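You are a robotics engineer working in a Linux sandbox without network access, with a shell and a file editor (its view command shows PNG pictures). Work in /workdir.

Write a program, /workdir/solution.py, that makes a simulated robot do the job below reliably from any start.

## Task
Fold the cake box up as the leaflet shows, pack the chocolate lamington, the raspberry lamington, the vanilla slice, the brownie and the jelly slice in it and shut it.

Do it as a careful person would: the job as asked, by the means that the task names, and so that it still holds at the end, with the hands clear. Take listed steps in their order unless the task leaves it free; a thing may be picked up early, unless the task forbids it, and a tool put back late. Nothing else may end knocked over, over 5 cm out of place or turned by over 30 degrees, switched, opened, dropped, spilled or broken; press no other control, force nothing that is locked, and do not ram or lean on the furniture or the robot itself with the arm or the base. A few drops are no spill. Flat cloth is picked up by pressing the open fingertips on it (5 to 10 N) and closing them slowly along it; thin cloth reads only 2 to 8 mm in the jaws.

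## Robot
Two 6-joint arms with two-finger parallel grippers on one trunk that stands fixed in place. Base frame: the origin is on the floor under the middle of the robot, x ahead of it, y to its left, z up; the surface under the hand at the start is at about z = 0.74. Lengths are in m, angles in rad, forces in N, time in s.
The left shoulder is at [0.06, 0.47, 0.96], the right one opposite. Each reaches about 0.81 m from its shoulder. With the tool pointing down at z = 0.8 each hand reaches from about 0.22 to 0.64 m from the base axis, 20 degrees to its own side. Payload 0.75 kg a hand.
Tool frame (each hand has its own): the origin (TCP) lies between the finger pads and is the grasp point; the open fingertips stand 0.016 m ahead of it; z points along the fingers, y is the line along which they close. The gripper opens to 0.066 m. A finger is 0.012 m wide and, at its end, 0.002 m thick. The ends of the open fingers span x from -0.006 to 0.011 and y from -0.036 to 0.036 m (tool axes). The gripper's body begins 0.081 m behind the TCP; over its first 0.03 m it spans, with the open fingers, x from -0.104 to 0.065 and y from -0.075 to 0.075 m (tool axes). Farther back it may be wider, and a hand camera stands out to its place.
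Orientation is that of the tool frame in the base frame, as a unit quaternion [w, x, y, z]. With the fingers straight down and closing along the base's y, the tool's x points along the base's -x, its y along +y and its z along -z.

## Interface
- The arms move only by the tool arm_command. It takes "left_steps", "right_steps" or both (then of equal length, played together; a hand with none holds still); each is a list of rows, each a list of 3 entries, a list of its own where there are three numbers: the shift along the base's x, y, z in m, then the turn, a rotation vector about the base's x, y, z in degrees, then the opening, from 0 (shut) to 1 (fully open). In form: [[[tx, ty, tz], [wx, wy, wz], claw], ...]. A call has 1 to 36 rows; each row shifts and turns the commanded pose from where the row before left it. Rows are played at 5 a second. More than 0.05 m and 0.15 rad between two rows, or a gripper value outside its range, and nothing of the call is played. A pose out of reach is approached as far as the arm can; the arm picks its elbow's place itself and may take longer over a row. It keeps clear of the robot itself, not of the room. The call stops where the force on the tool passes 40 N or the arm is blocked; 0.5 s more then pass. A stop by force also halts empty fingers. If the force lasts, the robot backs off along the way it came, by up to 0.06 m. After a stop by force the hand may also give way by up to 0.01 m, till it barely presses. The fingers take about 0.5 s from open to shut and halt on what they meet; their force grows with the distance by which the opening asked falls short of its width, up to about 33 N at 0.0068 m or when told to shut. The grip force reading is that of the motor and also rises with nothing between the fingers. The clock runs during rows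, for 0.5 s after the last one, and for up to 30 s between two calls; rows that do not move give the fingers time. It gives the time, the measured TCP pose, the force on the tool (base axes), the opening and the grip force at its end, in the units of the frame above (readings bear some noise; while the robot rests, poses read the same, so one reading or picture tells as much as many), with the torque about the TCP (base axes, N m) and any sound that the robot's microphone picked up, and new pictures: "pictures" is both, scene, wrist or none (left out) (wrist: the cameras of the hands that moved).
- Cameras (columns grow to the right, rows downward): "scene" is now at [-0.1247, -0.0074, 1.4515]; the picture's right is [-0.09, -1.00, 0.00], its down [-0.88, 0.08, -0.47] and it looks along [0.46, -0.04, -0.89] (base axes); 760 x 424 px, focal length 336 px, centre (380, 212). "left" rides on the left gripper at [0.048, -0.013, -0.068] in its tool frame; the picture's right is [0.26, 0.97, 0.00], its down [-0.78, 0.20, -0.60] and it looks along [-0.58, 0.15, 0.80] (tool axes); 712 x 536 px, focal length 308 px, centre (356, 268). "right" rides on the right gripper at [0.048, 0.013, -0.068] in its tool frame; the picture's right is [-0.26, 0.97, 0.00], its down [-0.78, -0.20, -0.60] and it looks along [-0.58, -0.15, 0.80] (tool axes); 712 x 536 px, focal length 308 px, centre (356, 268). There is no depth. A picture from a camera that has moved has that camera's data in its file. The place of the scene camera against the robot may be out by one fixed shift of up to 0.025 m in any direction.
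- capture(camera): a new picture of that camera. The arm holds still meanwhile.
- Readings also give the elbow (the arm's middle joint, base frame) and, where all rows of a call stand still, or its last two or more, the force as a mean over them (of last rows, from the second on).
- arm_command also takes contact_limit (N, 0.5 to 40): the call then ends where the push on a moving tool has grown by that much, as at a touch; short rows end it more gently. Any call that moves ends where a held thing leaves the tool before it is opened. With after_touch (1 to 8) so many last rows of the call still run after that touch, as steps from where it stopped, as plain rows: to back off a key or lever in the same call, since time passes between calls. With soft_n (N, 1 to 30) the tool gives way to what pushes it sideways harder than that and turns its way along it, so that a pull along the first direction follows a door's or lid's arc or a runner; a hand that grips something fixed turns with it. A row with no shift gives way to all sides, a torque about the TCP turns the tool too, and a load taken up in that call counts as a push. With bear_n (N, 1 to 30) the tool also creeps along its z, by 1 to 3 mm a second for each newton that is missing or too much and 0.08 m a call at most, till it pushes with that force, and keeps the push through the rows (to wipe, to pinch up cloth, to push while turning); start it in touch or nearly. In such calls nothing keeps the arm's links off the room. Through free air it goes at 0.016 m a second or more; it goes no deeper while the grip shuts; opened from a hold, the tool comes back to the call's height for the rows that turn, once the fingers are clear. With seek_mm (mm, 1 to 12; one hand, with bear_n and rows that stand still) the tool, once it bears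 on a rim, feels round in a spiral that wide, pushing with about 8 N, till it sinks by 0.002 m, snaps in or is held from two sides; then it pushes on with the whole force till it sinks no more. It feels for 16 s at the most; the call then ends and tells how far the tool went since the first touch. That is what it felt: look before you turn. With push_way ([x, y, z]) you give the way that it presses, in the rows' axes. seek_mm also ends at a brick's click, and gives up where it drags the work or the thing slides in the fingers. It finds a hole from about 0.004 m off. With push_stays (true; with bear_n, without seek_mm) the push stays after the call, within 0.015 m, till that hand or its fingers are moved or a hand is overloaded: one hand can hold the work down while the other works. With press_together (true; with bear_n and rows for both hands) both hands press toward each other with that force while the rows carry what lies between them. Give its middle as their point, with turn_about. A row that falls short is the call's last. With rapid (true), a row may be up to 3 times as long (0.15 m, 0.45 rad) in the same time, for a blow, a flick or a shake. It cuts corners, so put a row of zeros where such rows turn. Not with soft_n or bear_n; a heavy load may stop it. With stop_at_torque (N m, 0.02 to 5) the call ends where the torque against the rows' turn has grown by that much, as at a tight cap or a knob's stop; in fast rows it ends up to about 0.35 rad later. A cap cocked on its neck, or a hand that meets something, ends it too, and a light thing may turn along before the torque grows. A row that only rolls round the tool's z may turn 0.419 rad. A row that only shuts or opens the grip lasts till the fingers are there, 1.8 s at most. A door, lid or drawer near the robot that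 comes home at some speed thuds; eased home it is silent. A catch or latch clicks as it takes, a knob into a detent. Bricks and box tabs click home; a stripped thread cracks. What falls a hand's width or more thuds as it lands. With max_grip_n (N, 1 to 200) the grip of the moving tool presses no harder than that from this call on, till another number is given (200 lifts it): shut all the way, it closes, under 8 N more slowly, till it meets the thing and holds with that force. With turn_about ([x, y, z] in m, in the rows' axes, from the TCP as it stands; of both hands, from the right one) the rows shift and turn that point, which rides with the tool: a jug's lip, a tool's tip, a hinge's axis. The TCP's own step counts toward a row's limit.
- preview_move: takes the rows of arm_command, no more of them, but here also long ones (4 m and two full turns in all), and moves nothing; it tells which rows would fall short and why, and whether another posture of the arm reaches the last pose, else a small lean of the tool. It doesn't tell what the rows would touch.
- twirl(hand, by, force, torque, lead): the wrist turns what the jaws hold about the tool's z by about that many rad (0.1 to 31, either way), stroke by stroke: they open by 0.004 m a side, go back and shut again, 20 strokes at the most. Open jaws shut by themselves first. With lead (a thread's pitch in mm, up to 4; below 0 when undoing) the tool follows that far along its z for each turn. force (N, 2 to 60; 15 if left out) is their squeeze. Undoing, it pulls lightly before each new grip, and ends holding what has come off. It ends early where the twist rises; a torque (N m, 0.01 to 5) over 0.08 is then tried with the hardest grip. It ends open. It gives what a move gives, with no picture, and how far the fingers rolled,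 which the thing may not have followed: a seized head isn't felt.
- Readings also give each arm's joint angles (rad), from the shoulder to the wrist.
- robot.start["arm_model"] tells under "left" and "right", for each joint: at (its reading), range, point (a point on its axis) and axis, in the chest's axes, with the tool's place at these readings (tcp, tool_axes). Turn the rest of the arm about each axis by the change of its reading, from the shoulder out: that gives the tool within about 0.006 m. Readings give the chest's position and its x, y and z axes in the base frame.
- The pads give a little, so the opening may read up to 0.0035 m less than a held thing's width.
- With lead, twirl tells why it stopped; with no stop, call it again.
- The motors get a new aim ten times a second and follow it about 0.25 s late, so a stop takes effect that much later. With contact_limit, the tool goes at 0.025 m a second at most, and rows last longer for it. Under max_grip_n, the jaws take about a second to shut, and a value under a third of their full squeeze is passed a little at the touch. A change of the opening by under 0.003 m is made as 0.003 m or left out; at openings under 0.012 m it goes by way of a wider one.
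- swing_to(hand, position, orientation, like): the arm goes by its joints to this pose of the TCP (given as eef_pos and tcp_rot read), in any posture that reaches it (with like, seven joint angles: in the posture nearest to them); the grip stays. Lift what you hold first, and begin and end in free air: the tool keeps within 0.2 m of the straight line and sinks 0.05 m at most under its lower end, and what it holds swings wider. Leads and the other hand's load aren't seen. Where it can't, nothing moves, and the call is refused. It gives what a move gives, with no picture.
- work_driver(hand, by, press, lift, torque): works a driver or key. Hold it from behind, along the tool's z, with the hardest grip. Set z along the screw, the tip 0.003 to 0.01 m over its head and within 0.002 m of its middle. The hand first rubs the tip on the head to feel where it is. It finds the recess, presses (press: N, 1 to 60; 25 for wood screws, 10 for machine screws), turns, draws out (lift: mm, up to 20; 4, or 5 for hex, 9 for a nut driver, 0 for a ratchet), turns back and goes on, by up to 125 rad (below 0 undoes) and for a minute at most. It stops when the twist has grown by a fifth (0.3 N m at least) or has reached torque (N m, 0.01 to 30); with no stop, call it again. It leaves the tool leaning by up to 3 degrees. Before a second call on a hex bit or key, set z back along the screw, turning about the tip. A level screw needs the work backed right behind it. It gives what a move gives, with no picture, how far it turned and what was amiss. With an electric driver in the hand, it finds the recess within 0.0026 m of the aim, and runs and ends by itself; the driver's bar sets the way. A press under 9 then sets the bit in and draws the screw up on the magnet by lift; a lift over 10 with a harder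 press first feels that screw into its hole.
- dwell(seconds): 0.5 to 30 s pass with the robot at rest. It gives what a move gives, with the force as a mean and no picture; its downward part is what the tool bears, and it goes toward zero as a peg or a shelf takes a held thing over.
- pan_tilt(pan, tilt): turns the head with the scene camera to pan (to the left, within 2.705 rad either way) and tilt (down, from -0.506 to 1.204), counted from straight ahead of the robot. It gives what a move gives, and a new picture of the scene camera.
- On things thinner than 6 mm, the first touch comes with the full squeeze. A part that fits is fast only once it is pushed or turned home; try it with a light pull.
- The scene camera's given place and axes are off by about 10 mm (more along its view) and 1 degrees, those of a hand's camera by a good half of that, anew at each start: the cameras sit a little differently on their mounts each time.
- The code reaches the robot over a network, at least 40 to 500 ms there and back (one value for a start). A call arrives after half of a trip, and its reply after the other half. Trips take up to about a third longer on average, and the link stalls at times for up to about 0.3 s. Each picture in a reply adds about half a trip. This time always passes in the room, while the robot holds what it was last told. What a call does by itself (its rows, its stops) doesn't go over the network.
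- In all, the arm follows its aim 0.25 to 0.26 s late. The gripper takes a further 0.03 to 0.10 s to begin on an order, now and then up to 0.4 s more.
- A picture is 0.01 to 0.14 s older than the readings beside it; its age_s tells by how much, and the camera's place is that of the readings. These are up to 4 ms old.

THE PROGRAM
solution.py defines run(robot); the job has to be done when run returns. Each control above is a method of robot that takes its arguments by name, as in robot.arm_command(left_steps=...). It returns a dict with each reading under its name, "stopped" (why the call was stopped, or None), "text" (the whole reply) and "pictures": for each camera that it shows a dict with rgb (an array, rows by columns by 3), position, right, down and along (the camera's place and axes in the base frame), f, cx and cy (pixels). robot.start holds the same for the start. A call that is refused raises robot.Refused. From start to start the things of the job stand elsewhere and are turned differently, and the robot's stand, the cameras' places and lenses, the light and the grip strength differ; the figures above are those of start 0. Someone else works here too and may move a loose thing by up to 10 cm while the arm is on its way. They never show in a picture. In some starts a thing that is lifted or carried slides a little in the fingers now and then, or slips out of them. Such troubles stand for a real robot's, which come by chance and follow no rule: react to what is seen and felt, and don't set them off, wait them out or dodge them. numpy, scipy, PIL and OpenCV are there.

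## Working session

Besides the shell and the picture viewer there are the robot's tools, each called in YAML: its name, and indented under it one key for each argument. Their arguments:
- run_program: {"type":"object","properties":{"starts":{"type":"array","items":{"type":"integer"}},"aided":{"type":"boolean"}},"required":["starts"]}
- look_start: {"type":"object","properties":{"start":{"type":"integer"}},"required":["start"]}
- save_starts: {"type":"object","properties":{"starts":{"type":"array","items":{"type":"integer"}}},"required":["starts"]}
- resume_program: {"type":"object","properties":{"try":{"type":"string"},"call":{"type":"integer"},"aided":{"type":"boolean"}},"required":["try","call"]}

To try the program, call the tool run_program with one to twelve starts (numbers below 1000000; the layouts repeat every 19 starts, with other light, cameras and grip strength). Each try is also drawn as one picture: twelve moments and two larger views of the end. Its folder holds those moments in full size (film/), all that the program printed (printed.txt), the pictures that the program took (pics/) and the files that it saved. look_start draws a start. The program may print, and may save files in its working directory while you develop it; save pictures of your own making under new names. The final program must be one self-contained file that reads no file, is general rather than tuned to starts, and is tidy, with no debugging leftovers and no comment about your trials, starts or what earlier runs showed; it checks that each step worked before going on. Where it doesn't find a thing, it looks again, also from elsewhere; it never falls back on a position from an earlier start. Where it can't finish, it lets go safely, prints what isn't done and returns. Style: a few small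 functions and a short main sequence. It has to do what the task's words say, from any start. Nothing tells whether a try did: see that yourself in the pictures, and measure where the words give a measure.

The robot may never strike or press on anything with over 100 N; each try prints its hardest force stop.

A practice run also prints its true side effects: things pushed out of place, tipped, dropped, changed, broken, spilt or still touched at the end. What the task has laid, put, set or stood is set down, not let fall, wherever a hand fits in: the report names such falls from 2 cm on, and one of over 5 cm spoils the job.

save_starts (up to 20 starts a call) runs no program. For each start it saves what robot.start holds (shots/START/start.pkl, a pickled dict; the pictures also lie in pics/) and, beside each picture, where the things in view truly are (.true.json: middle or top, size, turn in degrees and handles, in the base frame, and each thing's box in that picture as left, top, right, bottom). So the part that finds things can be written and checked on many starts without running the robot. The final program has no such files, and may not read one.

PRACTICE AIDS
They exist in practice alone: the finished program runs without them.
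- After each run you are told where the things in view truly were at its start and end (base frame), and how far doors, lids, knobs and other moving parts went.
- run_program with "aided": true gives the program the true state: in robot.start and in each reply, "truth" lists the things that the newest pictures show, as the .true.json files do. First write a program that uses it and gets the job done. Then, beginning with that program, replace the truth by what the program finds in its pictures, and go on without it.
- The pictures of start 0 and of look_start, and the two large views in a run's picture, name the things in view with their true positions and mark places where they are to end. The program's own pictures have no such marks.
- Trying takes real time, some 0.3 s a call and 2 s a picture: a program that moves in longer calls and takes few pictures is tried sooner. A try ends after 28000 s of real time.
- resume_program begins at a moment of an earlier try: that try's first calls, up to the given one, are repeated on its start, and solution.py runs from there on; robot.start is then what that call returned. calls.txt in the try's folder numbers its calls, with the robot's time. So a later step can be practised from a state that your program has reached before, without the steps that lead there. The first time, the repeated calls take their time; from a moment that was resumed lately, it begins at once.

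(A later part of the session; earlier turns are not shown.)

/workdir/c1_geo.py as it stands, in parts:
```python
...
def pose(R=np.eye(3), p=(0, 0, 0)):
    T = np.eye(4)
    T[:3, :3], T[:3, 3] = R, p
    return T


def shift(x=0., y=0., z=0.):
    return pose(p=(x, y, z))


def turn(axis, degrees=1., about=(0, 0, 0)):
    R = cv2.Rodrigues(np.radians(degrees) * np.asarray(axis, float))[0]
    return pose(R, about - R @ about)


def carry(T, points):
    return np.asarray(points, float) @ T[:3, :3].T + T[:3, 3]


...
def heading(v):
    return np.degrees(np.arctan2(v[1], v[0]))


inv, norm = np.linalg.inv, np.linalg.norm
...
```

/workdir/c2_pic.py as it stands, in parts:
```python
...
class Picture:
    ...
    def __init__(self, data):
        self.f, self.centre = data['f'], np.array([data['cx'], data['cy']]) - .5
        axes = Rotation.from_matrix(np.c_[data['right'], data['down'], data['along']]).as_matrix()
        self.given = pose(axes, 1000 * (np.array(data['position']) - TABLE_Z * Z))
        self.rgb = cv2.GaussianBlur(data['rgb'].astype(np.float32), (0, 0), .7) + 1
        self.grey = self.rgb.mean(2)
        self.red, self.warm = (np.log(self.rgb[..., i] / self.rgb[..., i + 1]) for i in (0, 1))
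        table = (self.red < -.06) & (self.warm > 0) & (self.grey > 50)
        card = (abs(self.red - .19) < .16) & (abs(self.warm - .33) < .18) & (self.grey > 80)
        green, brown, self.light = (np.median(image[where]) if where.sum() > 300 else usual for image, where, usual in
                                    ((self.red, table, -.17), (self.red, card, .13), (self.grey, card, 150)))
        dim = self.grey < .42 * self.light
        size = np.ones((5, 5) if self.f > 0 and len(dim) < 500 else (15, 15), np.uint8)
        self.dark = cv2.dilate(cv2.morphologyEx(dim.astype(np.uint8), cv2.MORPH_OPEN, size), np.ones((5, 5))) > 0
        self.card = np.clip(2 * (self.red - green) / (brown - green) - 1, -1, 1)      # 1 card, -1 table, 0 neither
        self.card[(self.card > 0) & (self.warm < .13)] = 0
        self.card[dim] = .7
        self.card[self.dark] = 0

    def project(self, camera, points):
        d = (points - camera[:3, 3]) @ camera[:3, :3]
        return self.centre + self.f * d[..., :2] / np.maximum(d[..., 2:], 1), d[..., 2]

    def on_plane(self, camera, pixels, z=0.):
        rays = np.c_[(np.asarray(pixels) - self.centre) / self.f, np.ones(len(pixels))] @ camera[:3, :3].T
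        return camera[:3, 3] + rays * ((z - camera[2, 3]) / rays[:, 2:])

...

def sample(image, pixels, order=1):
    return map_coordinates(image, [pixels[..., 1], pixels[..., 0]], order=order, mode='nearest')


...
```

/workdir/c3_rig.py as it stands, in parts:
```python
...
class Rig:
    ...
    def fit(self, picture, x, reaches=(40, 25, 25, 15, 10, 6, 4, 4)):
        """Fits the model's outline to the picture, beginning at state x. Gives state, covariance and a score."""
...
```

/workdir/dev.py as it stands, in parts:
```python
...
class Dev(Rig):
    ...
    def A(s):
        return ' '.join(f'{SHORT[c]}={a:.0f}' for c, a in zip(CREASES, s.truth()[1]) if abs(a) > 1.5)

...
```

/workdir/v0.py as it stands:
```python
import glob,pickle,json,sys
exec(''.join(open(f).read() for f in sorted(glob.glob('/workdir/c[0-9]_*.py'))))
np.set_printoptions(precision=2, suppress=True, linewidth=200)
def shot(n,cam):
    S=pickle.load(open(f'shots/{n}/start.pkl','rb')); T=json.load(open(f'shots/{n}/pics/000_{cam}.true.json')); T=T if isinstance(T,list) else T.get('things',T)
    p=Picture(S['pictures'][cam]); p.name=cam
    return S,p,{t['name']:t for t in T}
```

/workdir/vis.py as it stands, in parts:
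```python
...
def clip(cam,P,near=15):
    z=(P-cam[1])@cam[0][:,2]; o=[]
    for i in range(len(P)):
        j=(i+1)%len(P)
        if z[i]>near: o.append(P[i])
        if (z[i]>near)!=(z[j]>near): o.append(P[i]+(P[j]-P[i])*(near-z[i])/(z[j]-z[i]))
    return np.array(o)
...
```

```bash
cd /workdir && python3 - <<'E'
s=open('c2_pic.py').read()
s=s.replace("""        dim = self.grey < .42 * self.light
""","""        colour = np.dstack([self.red, self.warm, np.log(self.grey)])
        self.colour = colour - (np.median(colour[table], 0) if table.sum() > 300 else (-.15, .14, 4.8))
        dim = self.grey < .42 * self.light
""")
s=s.replace("""

def sample(image""","""
    def likeness(self, least, most, brightness):
        \"\"\"Above 0 where the colour, against the table's, lies in this range; 0 on the robot and -1 elsewhere.\"\"\"
        colour = cv2.GaussianBlur(self.colour.astype(np.float32), (0, 0), 1.5 if len(self.grey) > 500 else .3)
        like = np.where(((colour > least) & (colour < most)).all(2), np.maximum(.2, 1 - abs(colour[..., 2] - brightness)), -1)
        like[self.dark & (colour[..., 0] < .28)] = 0
        return like.astype(np.float32)

    def locate(self, camera, like, corners, guess, radius):
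        \"\"\"The pose within radius of the guess at which a block with these corners best covers the map, and how well.\"\"\"
        like, place = np.pad(like, 150), guess
        rows, columns = np.indices(like.shape)
        under = self.on_plane(camera, np.c_[columns.ravel(), rows.ravel()] - 150, guess[2, 3] + corners[:, 2].mean())
        under = under.reshape(*like.shape, 3)
        near = norm(under[..., :2] - guess[:2, 3], axis=2) < radius
        if not near.any():
            return guess, -1
        for yaws in (range(-90, 90, 15), range(-30, 31, 6), range(-4, 5, 2)):
            found = []
            for yaw in yaws:
                uv = self.project(camera, carry(place @ turn(Z, yaw), np.r_[[corners.mean(0)], corners]))[0]
                kernel = contrast_kernel(np.clip(uv[1:] - uv[0], -200, 200))
                score = np.where(near, cv2.filter2D(like, -1, kernel, borderType=cv2.BORDER_CONSTANT), -1)
                best = np.unravel_index(score.argmax(), score.shape)
                found.append((score[best], pose((place @ turn(Z, yaw))[:3, :3], (*under[best][:2], guess[2, 3]))))
            score, place = max(found, key=lambda f: f[0])
        return place, score


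def contrast_kernel(pixels):
    \"\"\"Weights that compare the inside of these pixels' hull with a band around it.\"\"\"
    band = int(abs(pixels).max() / 6) + 2
    half = int(abs(pixels).max()) + band + 1
    inside = np.zeros((2 * half + 1,) * 2, np.uint8)
    cv2.fillConvexPoly(inside, cv2.convexHull(np.round(16 * (pixels + half)).astype(np.int32)), 1, shift=4)
    ring = cv2.dilate(inside, np.ones((2 * band + 1,) * 2)) - inside
    return (.6 * inside / inside.sum() - .4 * ring / ring.sum()).astype(np.float32)


def sample(image""")
open('c2_pic.py','w').write(s)
E
cat > c7_cake.py <<'E'


# ---------------------------------------------------------------- the cakes

BROWN, ROSY = ((.3, -.12, -1.6), (.8, .17, .12)), ((.4, -.5, -.5), (2.5, -.03, .7))
YELLOW, WHITE = ((.05, -.015, .36), (.27, .6, 1)), ((.05, -.25, .1), (.3, -.03, 1))
# cake: size, depth of its coloured part, range of its colour, its usual brightness, and its place in the box
CAKES = {
    'chocolate lamington': ((44, 44, 28), 28, BROWN, -.2, (-33, 42)),
    'raspberry lamington': ((44, 44, 28), 28, ROSY, .3, (33, 42)),
    'vanilla slice': ((36, 54, 27), 2, YELLOW, .55, (-52, -24)),
    'brownie': ((36, 54, 24), 24, BROWN, -.7, (0, -24)),
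    'jelly slice': ((36, 54, 26), 4, ROSY, -.05, (52, -24)),
}
BOARD = (150, 270, 10)


def block(size, depth):
    """The corners of the upper part of a block that stands on the origin."""
    return np.array([(x * size[0], y * size[1], size[2] - z) for x in (-.5, .5) for y in (-.5, .5) for z in (0, depth)])


def find_cake(picture, camera, name, guess, radius):
    size, depth, colours, brightness, _ = CAKES[name]
    return picture.locate(camera, picture.likeness(*colours, brightness), block(size, depth), guess, radius)
E
cat > v2.py <<'E'
exec(open('v0.py').read())
import time
for n in range(19):
  for cam in ('scene','right'):
    S,p,T=shot(n,cam); t=time.time(); out=[]
    for k in CAKES:
        if k not in T: out.append(' '*19); continue
        c=1000*np.array(T[k]['centre'])
        G,s=find_cake(p,p.given,k,shift(450,-100,10) if cam=='scene' else shift(c[0],c[1],10),330 if cam=='scene' else 70)
        m=90 if 'lam' in k else 180
        out.append('%4.0f%4.0f%4.0f %5.2f|'%(*(G[:2,3]-c[:2]),(heading(G[:3,0])-T[k]['yaw']+m/2)%m-m/2,s))
    print('%2d'%n,cam,*out,'%.1f'%(time.time()-t))
E
python3 v2.py
```

```text
 0 scene  -11 -15 -18  0.53|   -7 -12 -19  0.61|  -11 -15  -3  0.71|   -2 -14 -11  0.49|  -10 -15   1  0.75| 4.2
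 0 right  -14  31   5  0.77|  -15  30   1  0.80|  -12  35   1  0.60|  -14  32   1  0.73|  -10  36   1  0.50| 4.8
 1 scene   23 -10  -6  0.51|   21 -15 -10  0.65|   23 -11  -6  0.83|  -73 -79  88  0.47|   33-192  88  0.76| 3.9
 1 right  -33  -6  -4  0.61|  -37  -7  -6  0.65|  -23  -7  -6  0.83|  -29  -9  13  0.59|    3  -6 -81  0.20| 4.8
 2 scene   -3   5 -14  0.63|   -7   6 -11  0.74|   -8   5  -3  0.83|  -12   3  16  0.63|  -13  -1  -4  0.90| 4.2
 2 right  -11  18   2  0.65|   -8  19   6  0.83|   -8  22   0  0.88|   -7  22   8  0.74|  -10  25   0  0.89| 4.7
 3 scene   26  11  13  0.59|   26  11   9  0.74|   28   6   3  0.85|   22   8   0  0.64|   24   6   3  0.88| 4.2
 3 right  -10  -9   0  0.65|    0   2 -45  0.13|   -6  -4   0  0.68|   16 -68  26  0.10|    7 -69  26  0.10| 5.4
 4 scene  -88 -65 -20  0.50|    4  14  -1  0.70|    2  12  -3  0.81|   -3  12  -2  0.63|   -0  14   0  0.86| 4.2
 4 right  -34 -15  -2  0.17|   -7   7 -10  0.71|    1  10   2  0.85|   -3   5   4  0.75|    2   6   2  0.87| 4.4
 5 scene   17 -29  12  0.64|   21 -31   6  0.70|   15 -25  -3  0.74|   20 -29   8  0.66|   17 -23   1  0.83| 4.1
 5 right  -30  -1   5  0.66|  -36  -1  11  0.65|  -27  -5   1  0.80|  -31  -5   3  0.72|  -25  -7   1  0.77| 4.5
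 6 scene   29   6  18  0.46|   17   9  11  0.60|   18   6  -6  0.76|   -9 108   2  0.36|   22   4   8  0.82| 3.9
 6 right   17  -9 -17  0.53|   15  -5   5  0.71|   14  -7   0  0.70|   16  -5   9  0.63|   15  -6   0  0.81| 4.5
 7 scene   19 -10 -25  0.51|   19 -11 -17  0.59|   18 -12   5  0.80|  -71 -85 -19  0.43|   20  -8   1  0.83| 3.9
 7 right  -28   2 -13  0.73|  -34  -4 -13  0.72|  -19   0  -7  0.86|  -25  -8   1  0.65|  -10  -3  -7  0.91| 4.6
 8 scene   -0  15   6  0.61|   -1  13   0  0.71|    5  14  -2  0.86|    2  15   2  0.62|    5  15   2  0.88| 3.9
 8 right    0   6   0  0.79|   -0   5   0  0.89|    2   6  -2  0.92|    1   3  -2  0.82|    0   3  -2  0.82| 4.3
 9 scene   12  -7  -2  0.46| -171   2  -6  0.46|    9  -9   0  0.79|    5  -7   0  0.55|    8  -8  -2  0.82| 4.0
 9 right   -5  12  -7  0.61|   -1  10   8  0.70|   -3  11  -1  0.75|    0  11   6  0.74|   -1  11   2  0.63| 4.5
10 scene   -7 -12   8  0.66|   -5 -11  10  0.67|   -3 -11  -2  0.90|   -4  -9   6  0.63|   -6  -8   0  0.86| 4.2
10 right   34   3  13  0.64|   37   7  10  0.77|   30   1   2  0.92|   27   6  11  0.66|   20   0   4  0.75| 4.6
11 scene   35 -12  15  0.58|   37 -17  15  0.70|   40 -12  -1  0.87|  -82   2 -89  0.51|  -87-161  87  0.69| 4.2
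11 right   -9   9 -15  0.64|   -7  11  13  0.68|  -10   8   4  0.72|   -8  13 -12  0.58|  -16  10   2  0.81| 4.7
12 scene    4  14 -20  0.56|    3  14 -15  0.64|    5  15   3  0.80|    4  15 -12  0.52|   -0  15   2  0.87| 4.3
12 right   -7 -15   5  0.25|   -0 -15   3  0.87|   -6  -9   5  0.89|   -3  -9   3  0.72|   -8  -5   3  0.20| 4.7
13 scene   21  16  18  0.53| -153  82  21  0.60|   12  18  -4  0.81|   15  19  15  0.54|   12  19   2  0.80| 4.3
13 right   22 -53 -18  0.00|    0   0  37 -1.00|    0   0 -53 -1.00|    0   0 -53 -1.00|    0   0 -53 -1.00| 1.5
14 scene -110  61 -23  0.46|   -5  10 -19  0.63|   -5   9   4  0.79|   -3   7 -10  0.58|   -9   6   4  0.89| 4.2
14 right  -19  16 -11  0.66|  -16  17  -2  0.75|  -18  18  -6  0.81|  -15  21   0  0.82|  -21  24  -4  0.83| 4.9
15 scene    3 -25 -18  0.51|    3 -22   4  0.65|   -0 -26   3  0.57|  -45-126  87  0.48|    4 -22  -1  0.86| 4.3
15 right    2  29 -12  0.60|    3  30  -6  0.66|    7  25  -3  0.65|   11  32   5  0.49|  -56 -42   5  0.14| 4.9
16 scene   20 -14 -10  0.59|   22 -15  -6  0.67|   23 -14   4  0.78|   19 -11  -4  0.61|   19 -11   0  0.82| 4.3
16 right    3  17  -5  0.56|    1  10  -7  0.87|   13  20  -4  0.89|   11  11  -7  0.84|   21  17  -5  0.64| 4.9
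17 scene  -39-106  -4  0.48|   16  -0 -13  0.72|   21  -0  -1  0.85|   13  -3   7  0.62|   17  -6  -3  0.87| 4.2
17 right  -14   0   4  0.47|  -14  -8   1  0.76|  -11   1   3  0.83|   -9  -3  10  0.66|   -8   3   5  0.85| 4.8
18 scene   -1  -3   5  0.61| -178 -11   5  0.68|   -0  -1   5  0.67|    1  -2   7  0.66|   -2  -3  -1  0.82| 4.2
18 right  -23   3   7  0.58|  -24  -1  12  0.65|  -15   0  -1  0.83|  -17  -3  11  0.67|  -13  -3   1  0.83| 4.9
```

```bash
cd /workdir && cat > v3.py <<'E'
exec(open('v0.py').read())
rows=[]
for n,cam in ((6,'right'),(7,'right'),(10,'right'),(11,'right'),(7,'scene'),(11,'scene')):
    S,p,T=shot(n,cam); out=[]
    for k in CAKES:
        c=1000*np.array(T[k]['centre']); size, depth, colours, brightness, _ = CAKES[k]
        G,s=find_cake(p,p.given,k,shift(c[0],c[1],10),60)
        uv=p.project(p.given,carry(G,block(size,depth)))[0]; m=uv.mean(0); z=2 if cam=='right' else 4; A=np.array([[z,0,70-z*m[0]],[0,z,70-z*m[1]]])
        for im in (np.clip(p.rgb[...,::-1],0,255),np.dstack([127+127*p.likeness(*colours,brightness)]*3)):
            o=cv2.warpAffine(im.astype(np.uint8),A,(140,140)); cv2.polylines(o,[cv2.convexHull(np.round(uv*z+A[:,2]).astype(np.int32))],True,(255,0,0)); out.append(o)
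    rows.append(np.hstack(out))
cv2.imwrite('a.png',np.vstack(rows))
E
python3 v3.py
```

```text
(no output)
```

View /workdir/a.png

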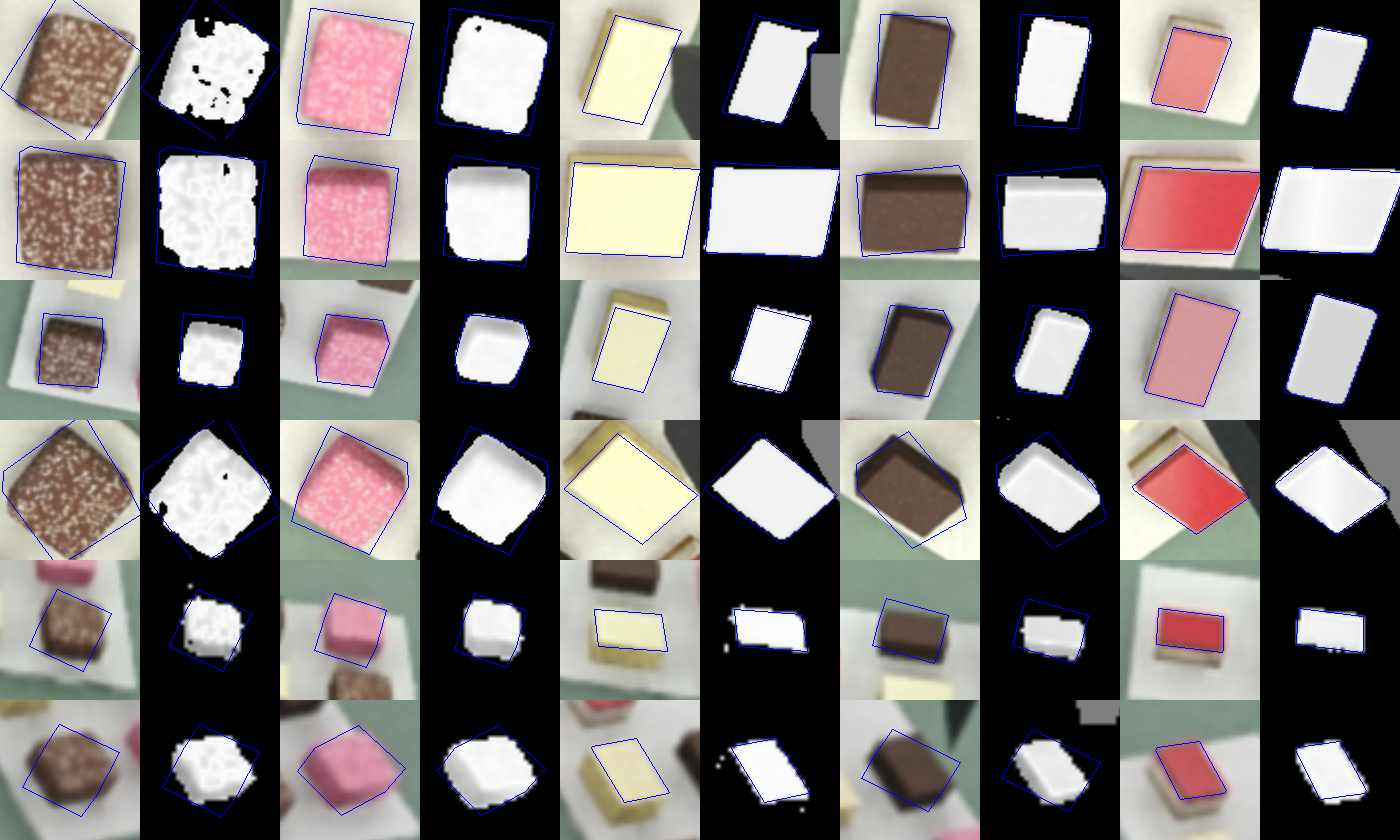

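```bash
cd /workdir && python3 - <<'E'
s=open('c2_pic.py').read()
a=s.index("    def likeness("); b=s.index("def sample(image")
s=s[:a]+'''    def patches(self, least, most):
        """The patches whose colour, against the table's, lies in this range: outline, free part of it, and colour."""
        colour = cv2.GaussianBlur(self.colour.astype(np.float32), (0, 0), 1.5 if len(self.grey) > 500 else .3)
        mask = cv2.medianBlur(((colour > least) & (colour < most)).all(2).astype(np.uint8), 5 if len(self.grey) > 500 else 3)
        hidden = np.pad((self.dark & (colour[..., 0] < .25))[1:-1, 1:-1], 1, constant_values=1)
        hidden = cv2.dilate(hidden.astype(np.uint8), np.ones((7, 7))) > 0
        for outline in cv2.findContours(mask, cv2.RETR_EXTERNAL, cv2.CHAIN_APPROX_NONE)[0]:
            u, v = outline[:, 0].T
            if (~hidden[v, u]).sum() > 20:
                inside = cv2.fillPoly(np.zeros_like(mask), [outline], 1) > 0
                yield outline[:, 0], outline[~hidden[v, u], 0], np.median(colour[inside], 0)

    def hull(self, camera, points):
        return cv2.convexHull(self.project(camera, points)[0].astype(np.float32))[:, 0]

    def fit_block(self, camera, pixels, corners, guess):
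        """The level pose at which a block with these corners has its outline on these pixels."""
        def placed(v):
            return shift(*v[:2]) @ guess @ turn(Z, v[2])

        def misfit(v):
            uv = self.project(camera, carry(placed(v), corners))[0]
            uv = uv[cv2.convexHull(uv.astype(np.float32), returnPoints=False)[:, 0]]
            n = (np.roll(uv, -1, 0) - uv)[:, ::-1] * [1, -1]
            n /= norm(n, axis=1)[:, None]
            return np.r_[(pixels @ n.T - (n * uv).sum(1)).max(1) + v[3], v[3]]

        fits = [least_squares(misfit, [0, 0, yaw, 1.], loss='soft_l1', max_nfev=25) for yaw in (0, 45, 90, 135)]
        return placed(min(fits, key=lambda fit: fit.cost).x)


'''+s[b:]
open('c2_pic.py','w').write(s)
E
cat > c7_cake.py <<'E'


# ---------------------------------------------------------------- the cakes

BROWN, ROSY = ((.28, -.12, -1.8), (.8, .17, .15)), ((.4, -.5, -.5), (2.5, -.03, .7))
YELLOW, WHITE = ((.05, -.015, .36), (.27, .6, 1)), ((.05, -.25, .1), (.3, -.03, 1))
# thing: size, depth of its coloured part, range of its colour, and its usual colour
LOOKS = {
    'chocolate lamington': ((44, 44, 28), 25, BROWN, (.41, .04, -.2)),
    'raspberry lamington': ((44, 44, 28), 25, ROSY, (.58, -.26, .3)),
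    'vanilla slice': ((36, 54, 27), 2, YELLOW, (.19, .06, .55)),
    'brownie': ((36, 54, 24), 24, BROWN, (.42, .04, -.62)),
    'jelly slice': ((36, 54, 26), 4, ROSY, (1.1, -.2, -.05)),
    'board': ((150, 270, 10), 5, WHITE, (.17, -.09, .45)),
}


def find(picture, camera, name, guess, radius):
    """The pose of a cake or the board that stands within radius of the guess and as high, or None."""
    size, depth, colours, usual = LOOKS[name]
    corners = np.array([(x * size[0], y * size[1], size[2] - z) for x in (-.5, .5) for y in (-.5, .5) for z in (0, depth)])
    found = []
    for outline, free, colour in picture.patches(*colours):
        x, y, _ = picture.on_plane(camera, outline, guess[2, 3] + corners[:, 2].mean()).mean(0)
        place, off = pose(guess[:3, :3], (x, y, guess[2, 3])), norm([x, y] - guess[:2, 3])
        share = cv2.contourArea(outline) / cv2.contourArea(picture.hull(camera, carry(place, corners)))
        if off < radius and .35 < share < 1.5:
            found.append((norm((colour - usual) * [.5, 1, 1]) + .5 * abs(share - .85) + .1 * off / radius, free, place))
    if found:
        _, free, place = min(found, key=lambda f: f[0])
        return picture.fit_block(camera, free, corners, place)
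E
cat > v2.py <<'E'
exec(open('v0.py').read())
import time
for n in range(19):
  for cam in ('scene','right'):
    S,p,T=shot(n,cam); t=time.time(); out=[]; T['board']=T.get('cake board')
    for k in LOOKS:
        if not T.get(k): out.append(' '*12+'|'); continue
        c=1000*np.array(T[k]['centre']); z=10*(k!='board')
        G=find(p,p.given,k,shift(450,-100,z) if cam=='scene' else shift(c[0],c[1],z),330 if cam=='scene' else 70)
        m=90 if 'lam' in k else 180
        out.append('     none   |' if G is None else '%4.0f%4.0f%4.0f|'%(*(G[:2,3]-c[:2]),(heading(G[:3,0])-T[k]['yaw']+m/2)%m-m/2))
    print('%2d'%n,cam,*out,'%.1f'%(time.time()-t))
E
python3 v2.py
```

```text
 0 scene   -8 -14  -1|   -8 -13   0|  -10 -13   3|   -7 -14   1|  -10 -14   0|             | 0.2
 0 right  -15  31   1|  -15  31   1|  -10  35   1|  -12  33   2|  -10  37   1|             | 0.2
 1 scene   20 -11   2|   19 -12  -1|   23 -12  -0|   23 -12  -2|   23 -11  -0|   21  -6  -1| 0.2
 1 right  -29  -4  -3|  -34  -7  -3|  -22  -7  -2|  -29 -10  -3|      none   |  -41 -20  -2| 0.3
 2 scene   -8   5  -3|  -10   6  -4|   -8   4  -1|  -11   4  -2|  -13  -0  -2|             | 0.2
 2 right   -8  20   0|   -7  19   1|   -7  22   0|   -7  21   1|  -10  24   0|             | 0.2
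 3 scene   26  11   1|   26  10   1|   27   5   2|   26   7   0|   25   6   3|   26   8   1| 0.3
 3 right   -7  -8  -1|      none   |   -6  -4  -1|      none   |      none   |      none   | 0.2
 4 scene   -1  15   3|    0  14   1|    2  14  -0|   -0  13  -1|   -0  13  -0|   -0  11   0| 0.2
 4 right      none   |   -6   5   2|    1  10   2|   -2   6   2|    3   6   3|   -2   4   2| 0.2
 5 scene   17 -30  -1|   19 -30  -2|   15 -26  -1|   21 -28   0|   16 -23  -1|   19 -27  -0| 0.2
 5 right  -29  -3   1|  -35  -2   2|  -26  -6   0|  -30  -6   0|  -25  -8  -0|  -30  -6  -0| 0.3
 6 scene   21   6  -3|   19   6  -1|   20   4  -8|   20   5  -2|   21   3   2|   22   4  -1| 0.2
 6 right   17  -9   1|   17  -5  -1|   16  -6  -0|   15  -5  -1|   14  -6  -0|   17 -10  -2| 0.3
 7 scene   19 -11  -4|   18 -12  -4|   20 -11   0|   21 -11   1|   21  -8  -2|   21  -7   1| 0.2
 7 right  -28   2  -6|  -33  -4  -6|  -18   0  -6|  -24  -7  -5|  -11  -3  -6|  -33 -12  -6| 0.3
 8 scene    2  14   2|    1  13   1|    5  13  -0|    3  12   0|    6  14   1|    5  13   0| 0.2
 8 right    1   7  -1|   -1   6  -1|    3   5  -2|    0   4  -2|   -0   4  -1|   -6   6  -1| 0.3
 9 scene    9  -8   8|    6  -7  -3|    8  -8   1|    8  -8   1|    6  -8   1|    9  -3   2| 0.2
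 9 right   -2  12   1|   -1  10  -0|   -2  11  -1|    0  11  -0|   -1  12   0|   37  -1  -0| 0.3
10 scene   -6 -13   1|   -5 -12   1|   -4 -11  -1|   -3  -9  -1|   -6  -8  -0|   -5 -10  -0| 0.2
10 right   37   2   4|   34   7   5|   29   1   3|   28   6   5|   19   0   4|   25   4   4| 0.3
11 scene   32 -14  -0|   33 -15  -0|   39 -11   1|   40 -13  -0|   40  -8  -0|   25 -12   0| 0.2
11 right   -9   8   2|   -9  12   1|   -9   9   2|  -11  13   2|  -16  11   2|  -14  -6 -10| 0.3
12 scene    4  13  -2|    4  14   2|    4  14   3|    5  14  -0|    1  14  -0|    5  14   0| 0.2
12 right      none   |   -1 -15   4|   -6  -9   4|   -1  -9   4|      none   |   -4 -12   4| 0.2
13 scene   15  17  -1|   17  18   3|   14  16  -1|   18  19   0|   12  17   1|             | 0.2
13 right      none   |      none   |      none   |      none   |      none   |             | 0.1
14 scene   -8  11   3|  -11  12   0|   -6   8   1|   -7   8   1|   -8   7   1|   -8   9   2| 0.2
14 right  -21  16  -3|  -15  16  -5|  -20  18  -3|  -15  20  -4|  -21  24  -3|  -18  22  -3| 0.3
15 scene    2 -25   0|    1 -25  -3|    1 -24  -1|    4 -27  -1|    2 -23  -0|      none   | 0.2
15 right    4  28  -0|    6  31   2|    7  25  -0|   10  28  -1|      none   |      none   | 0.2
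16 scene   22 -15  -2|   21 -15  -1|   22 -14   1|   20 -12   2|   20 -13  -2|   24 -11   1| 0.3
16 right    4  17  -5|    1  10  -5|   13  19  -5|   12  11  -6|   23  19  -5|   30 -12  -4| 0.3
17 scene   16   2  -1|   15   0  -0|   19  -2  -0|   17  -2  -5|   17  -4  -2|   10   3  -0| 0.2
17 right  -17  -4   4|  -13  -7   3|  -10  -0   4|   -8  -3   3|   -7   3   3|  -21   2   3| 0.3
18 scene   -3  -4   0|    0  -5  -1|   -0  -4  -0|    1  -3  -2|   -1  -4  -0|    3  -4  -1| 0.3
18 right  -19   3   2|  -24  -1   1|  -14   0  -0|  -18  -2   1|  -13  -3   1|  -16  -5   0| 0.3
```

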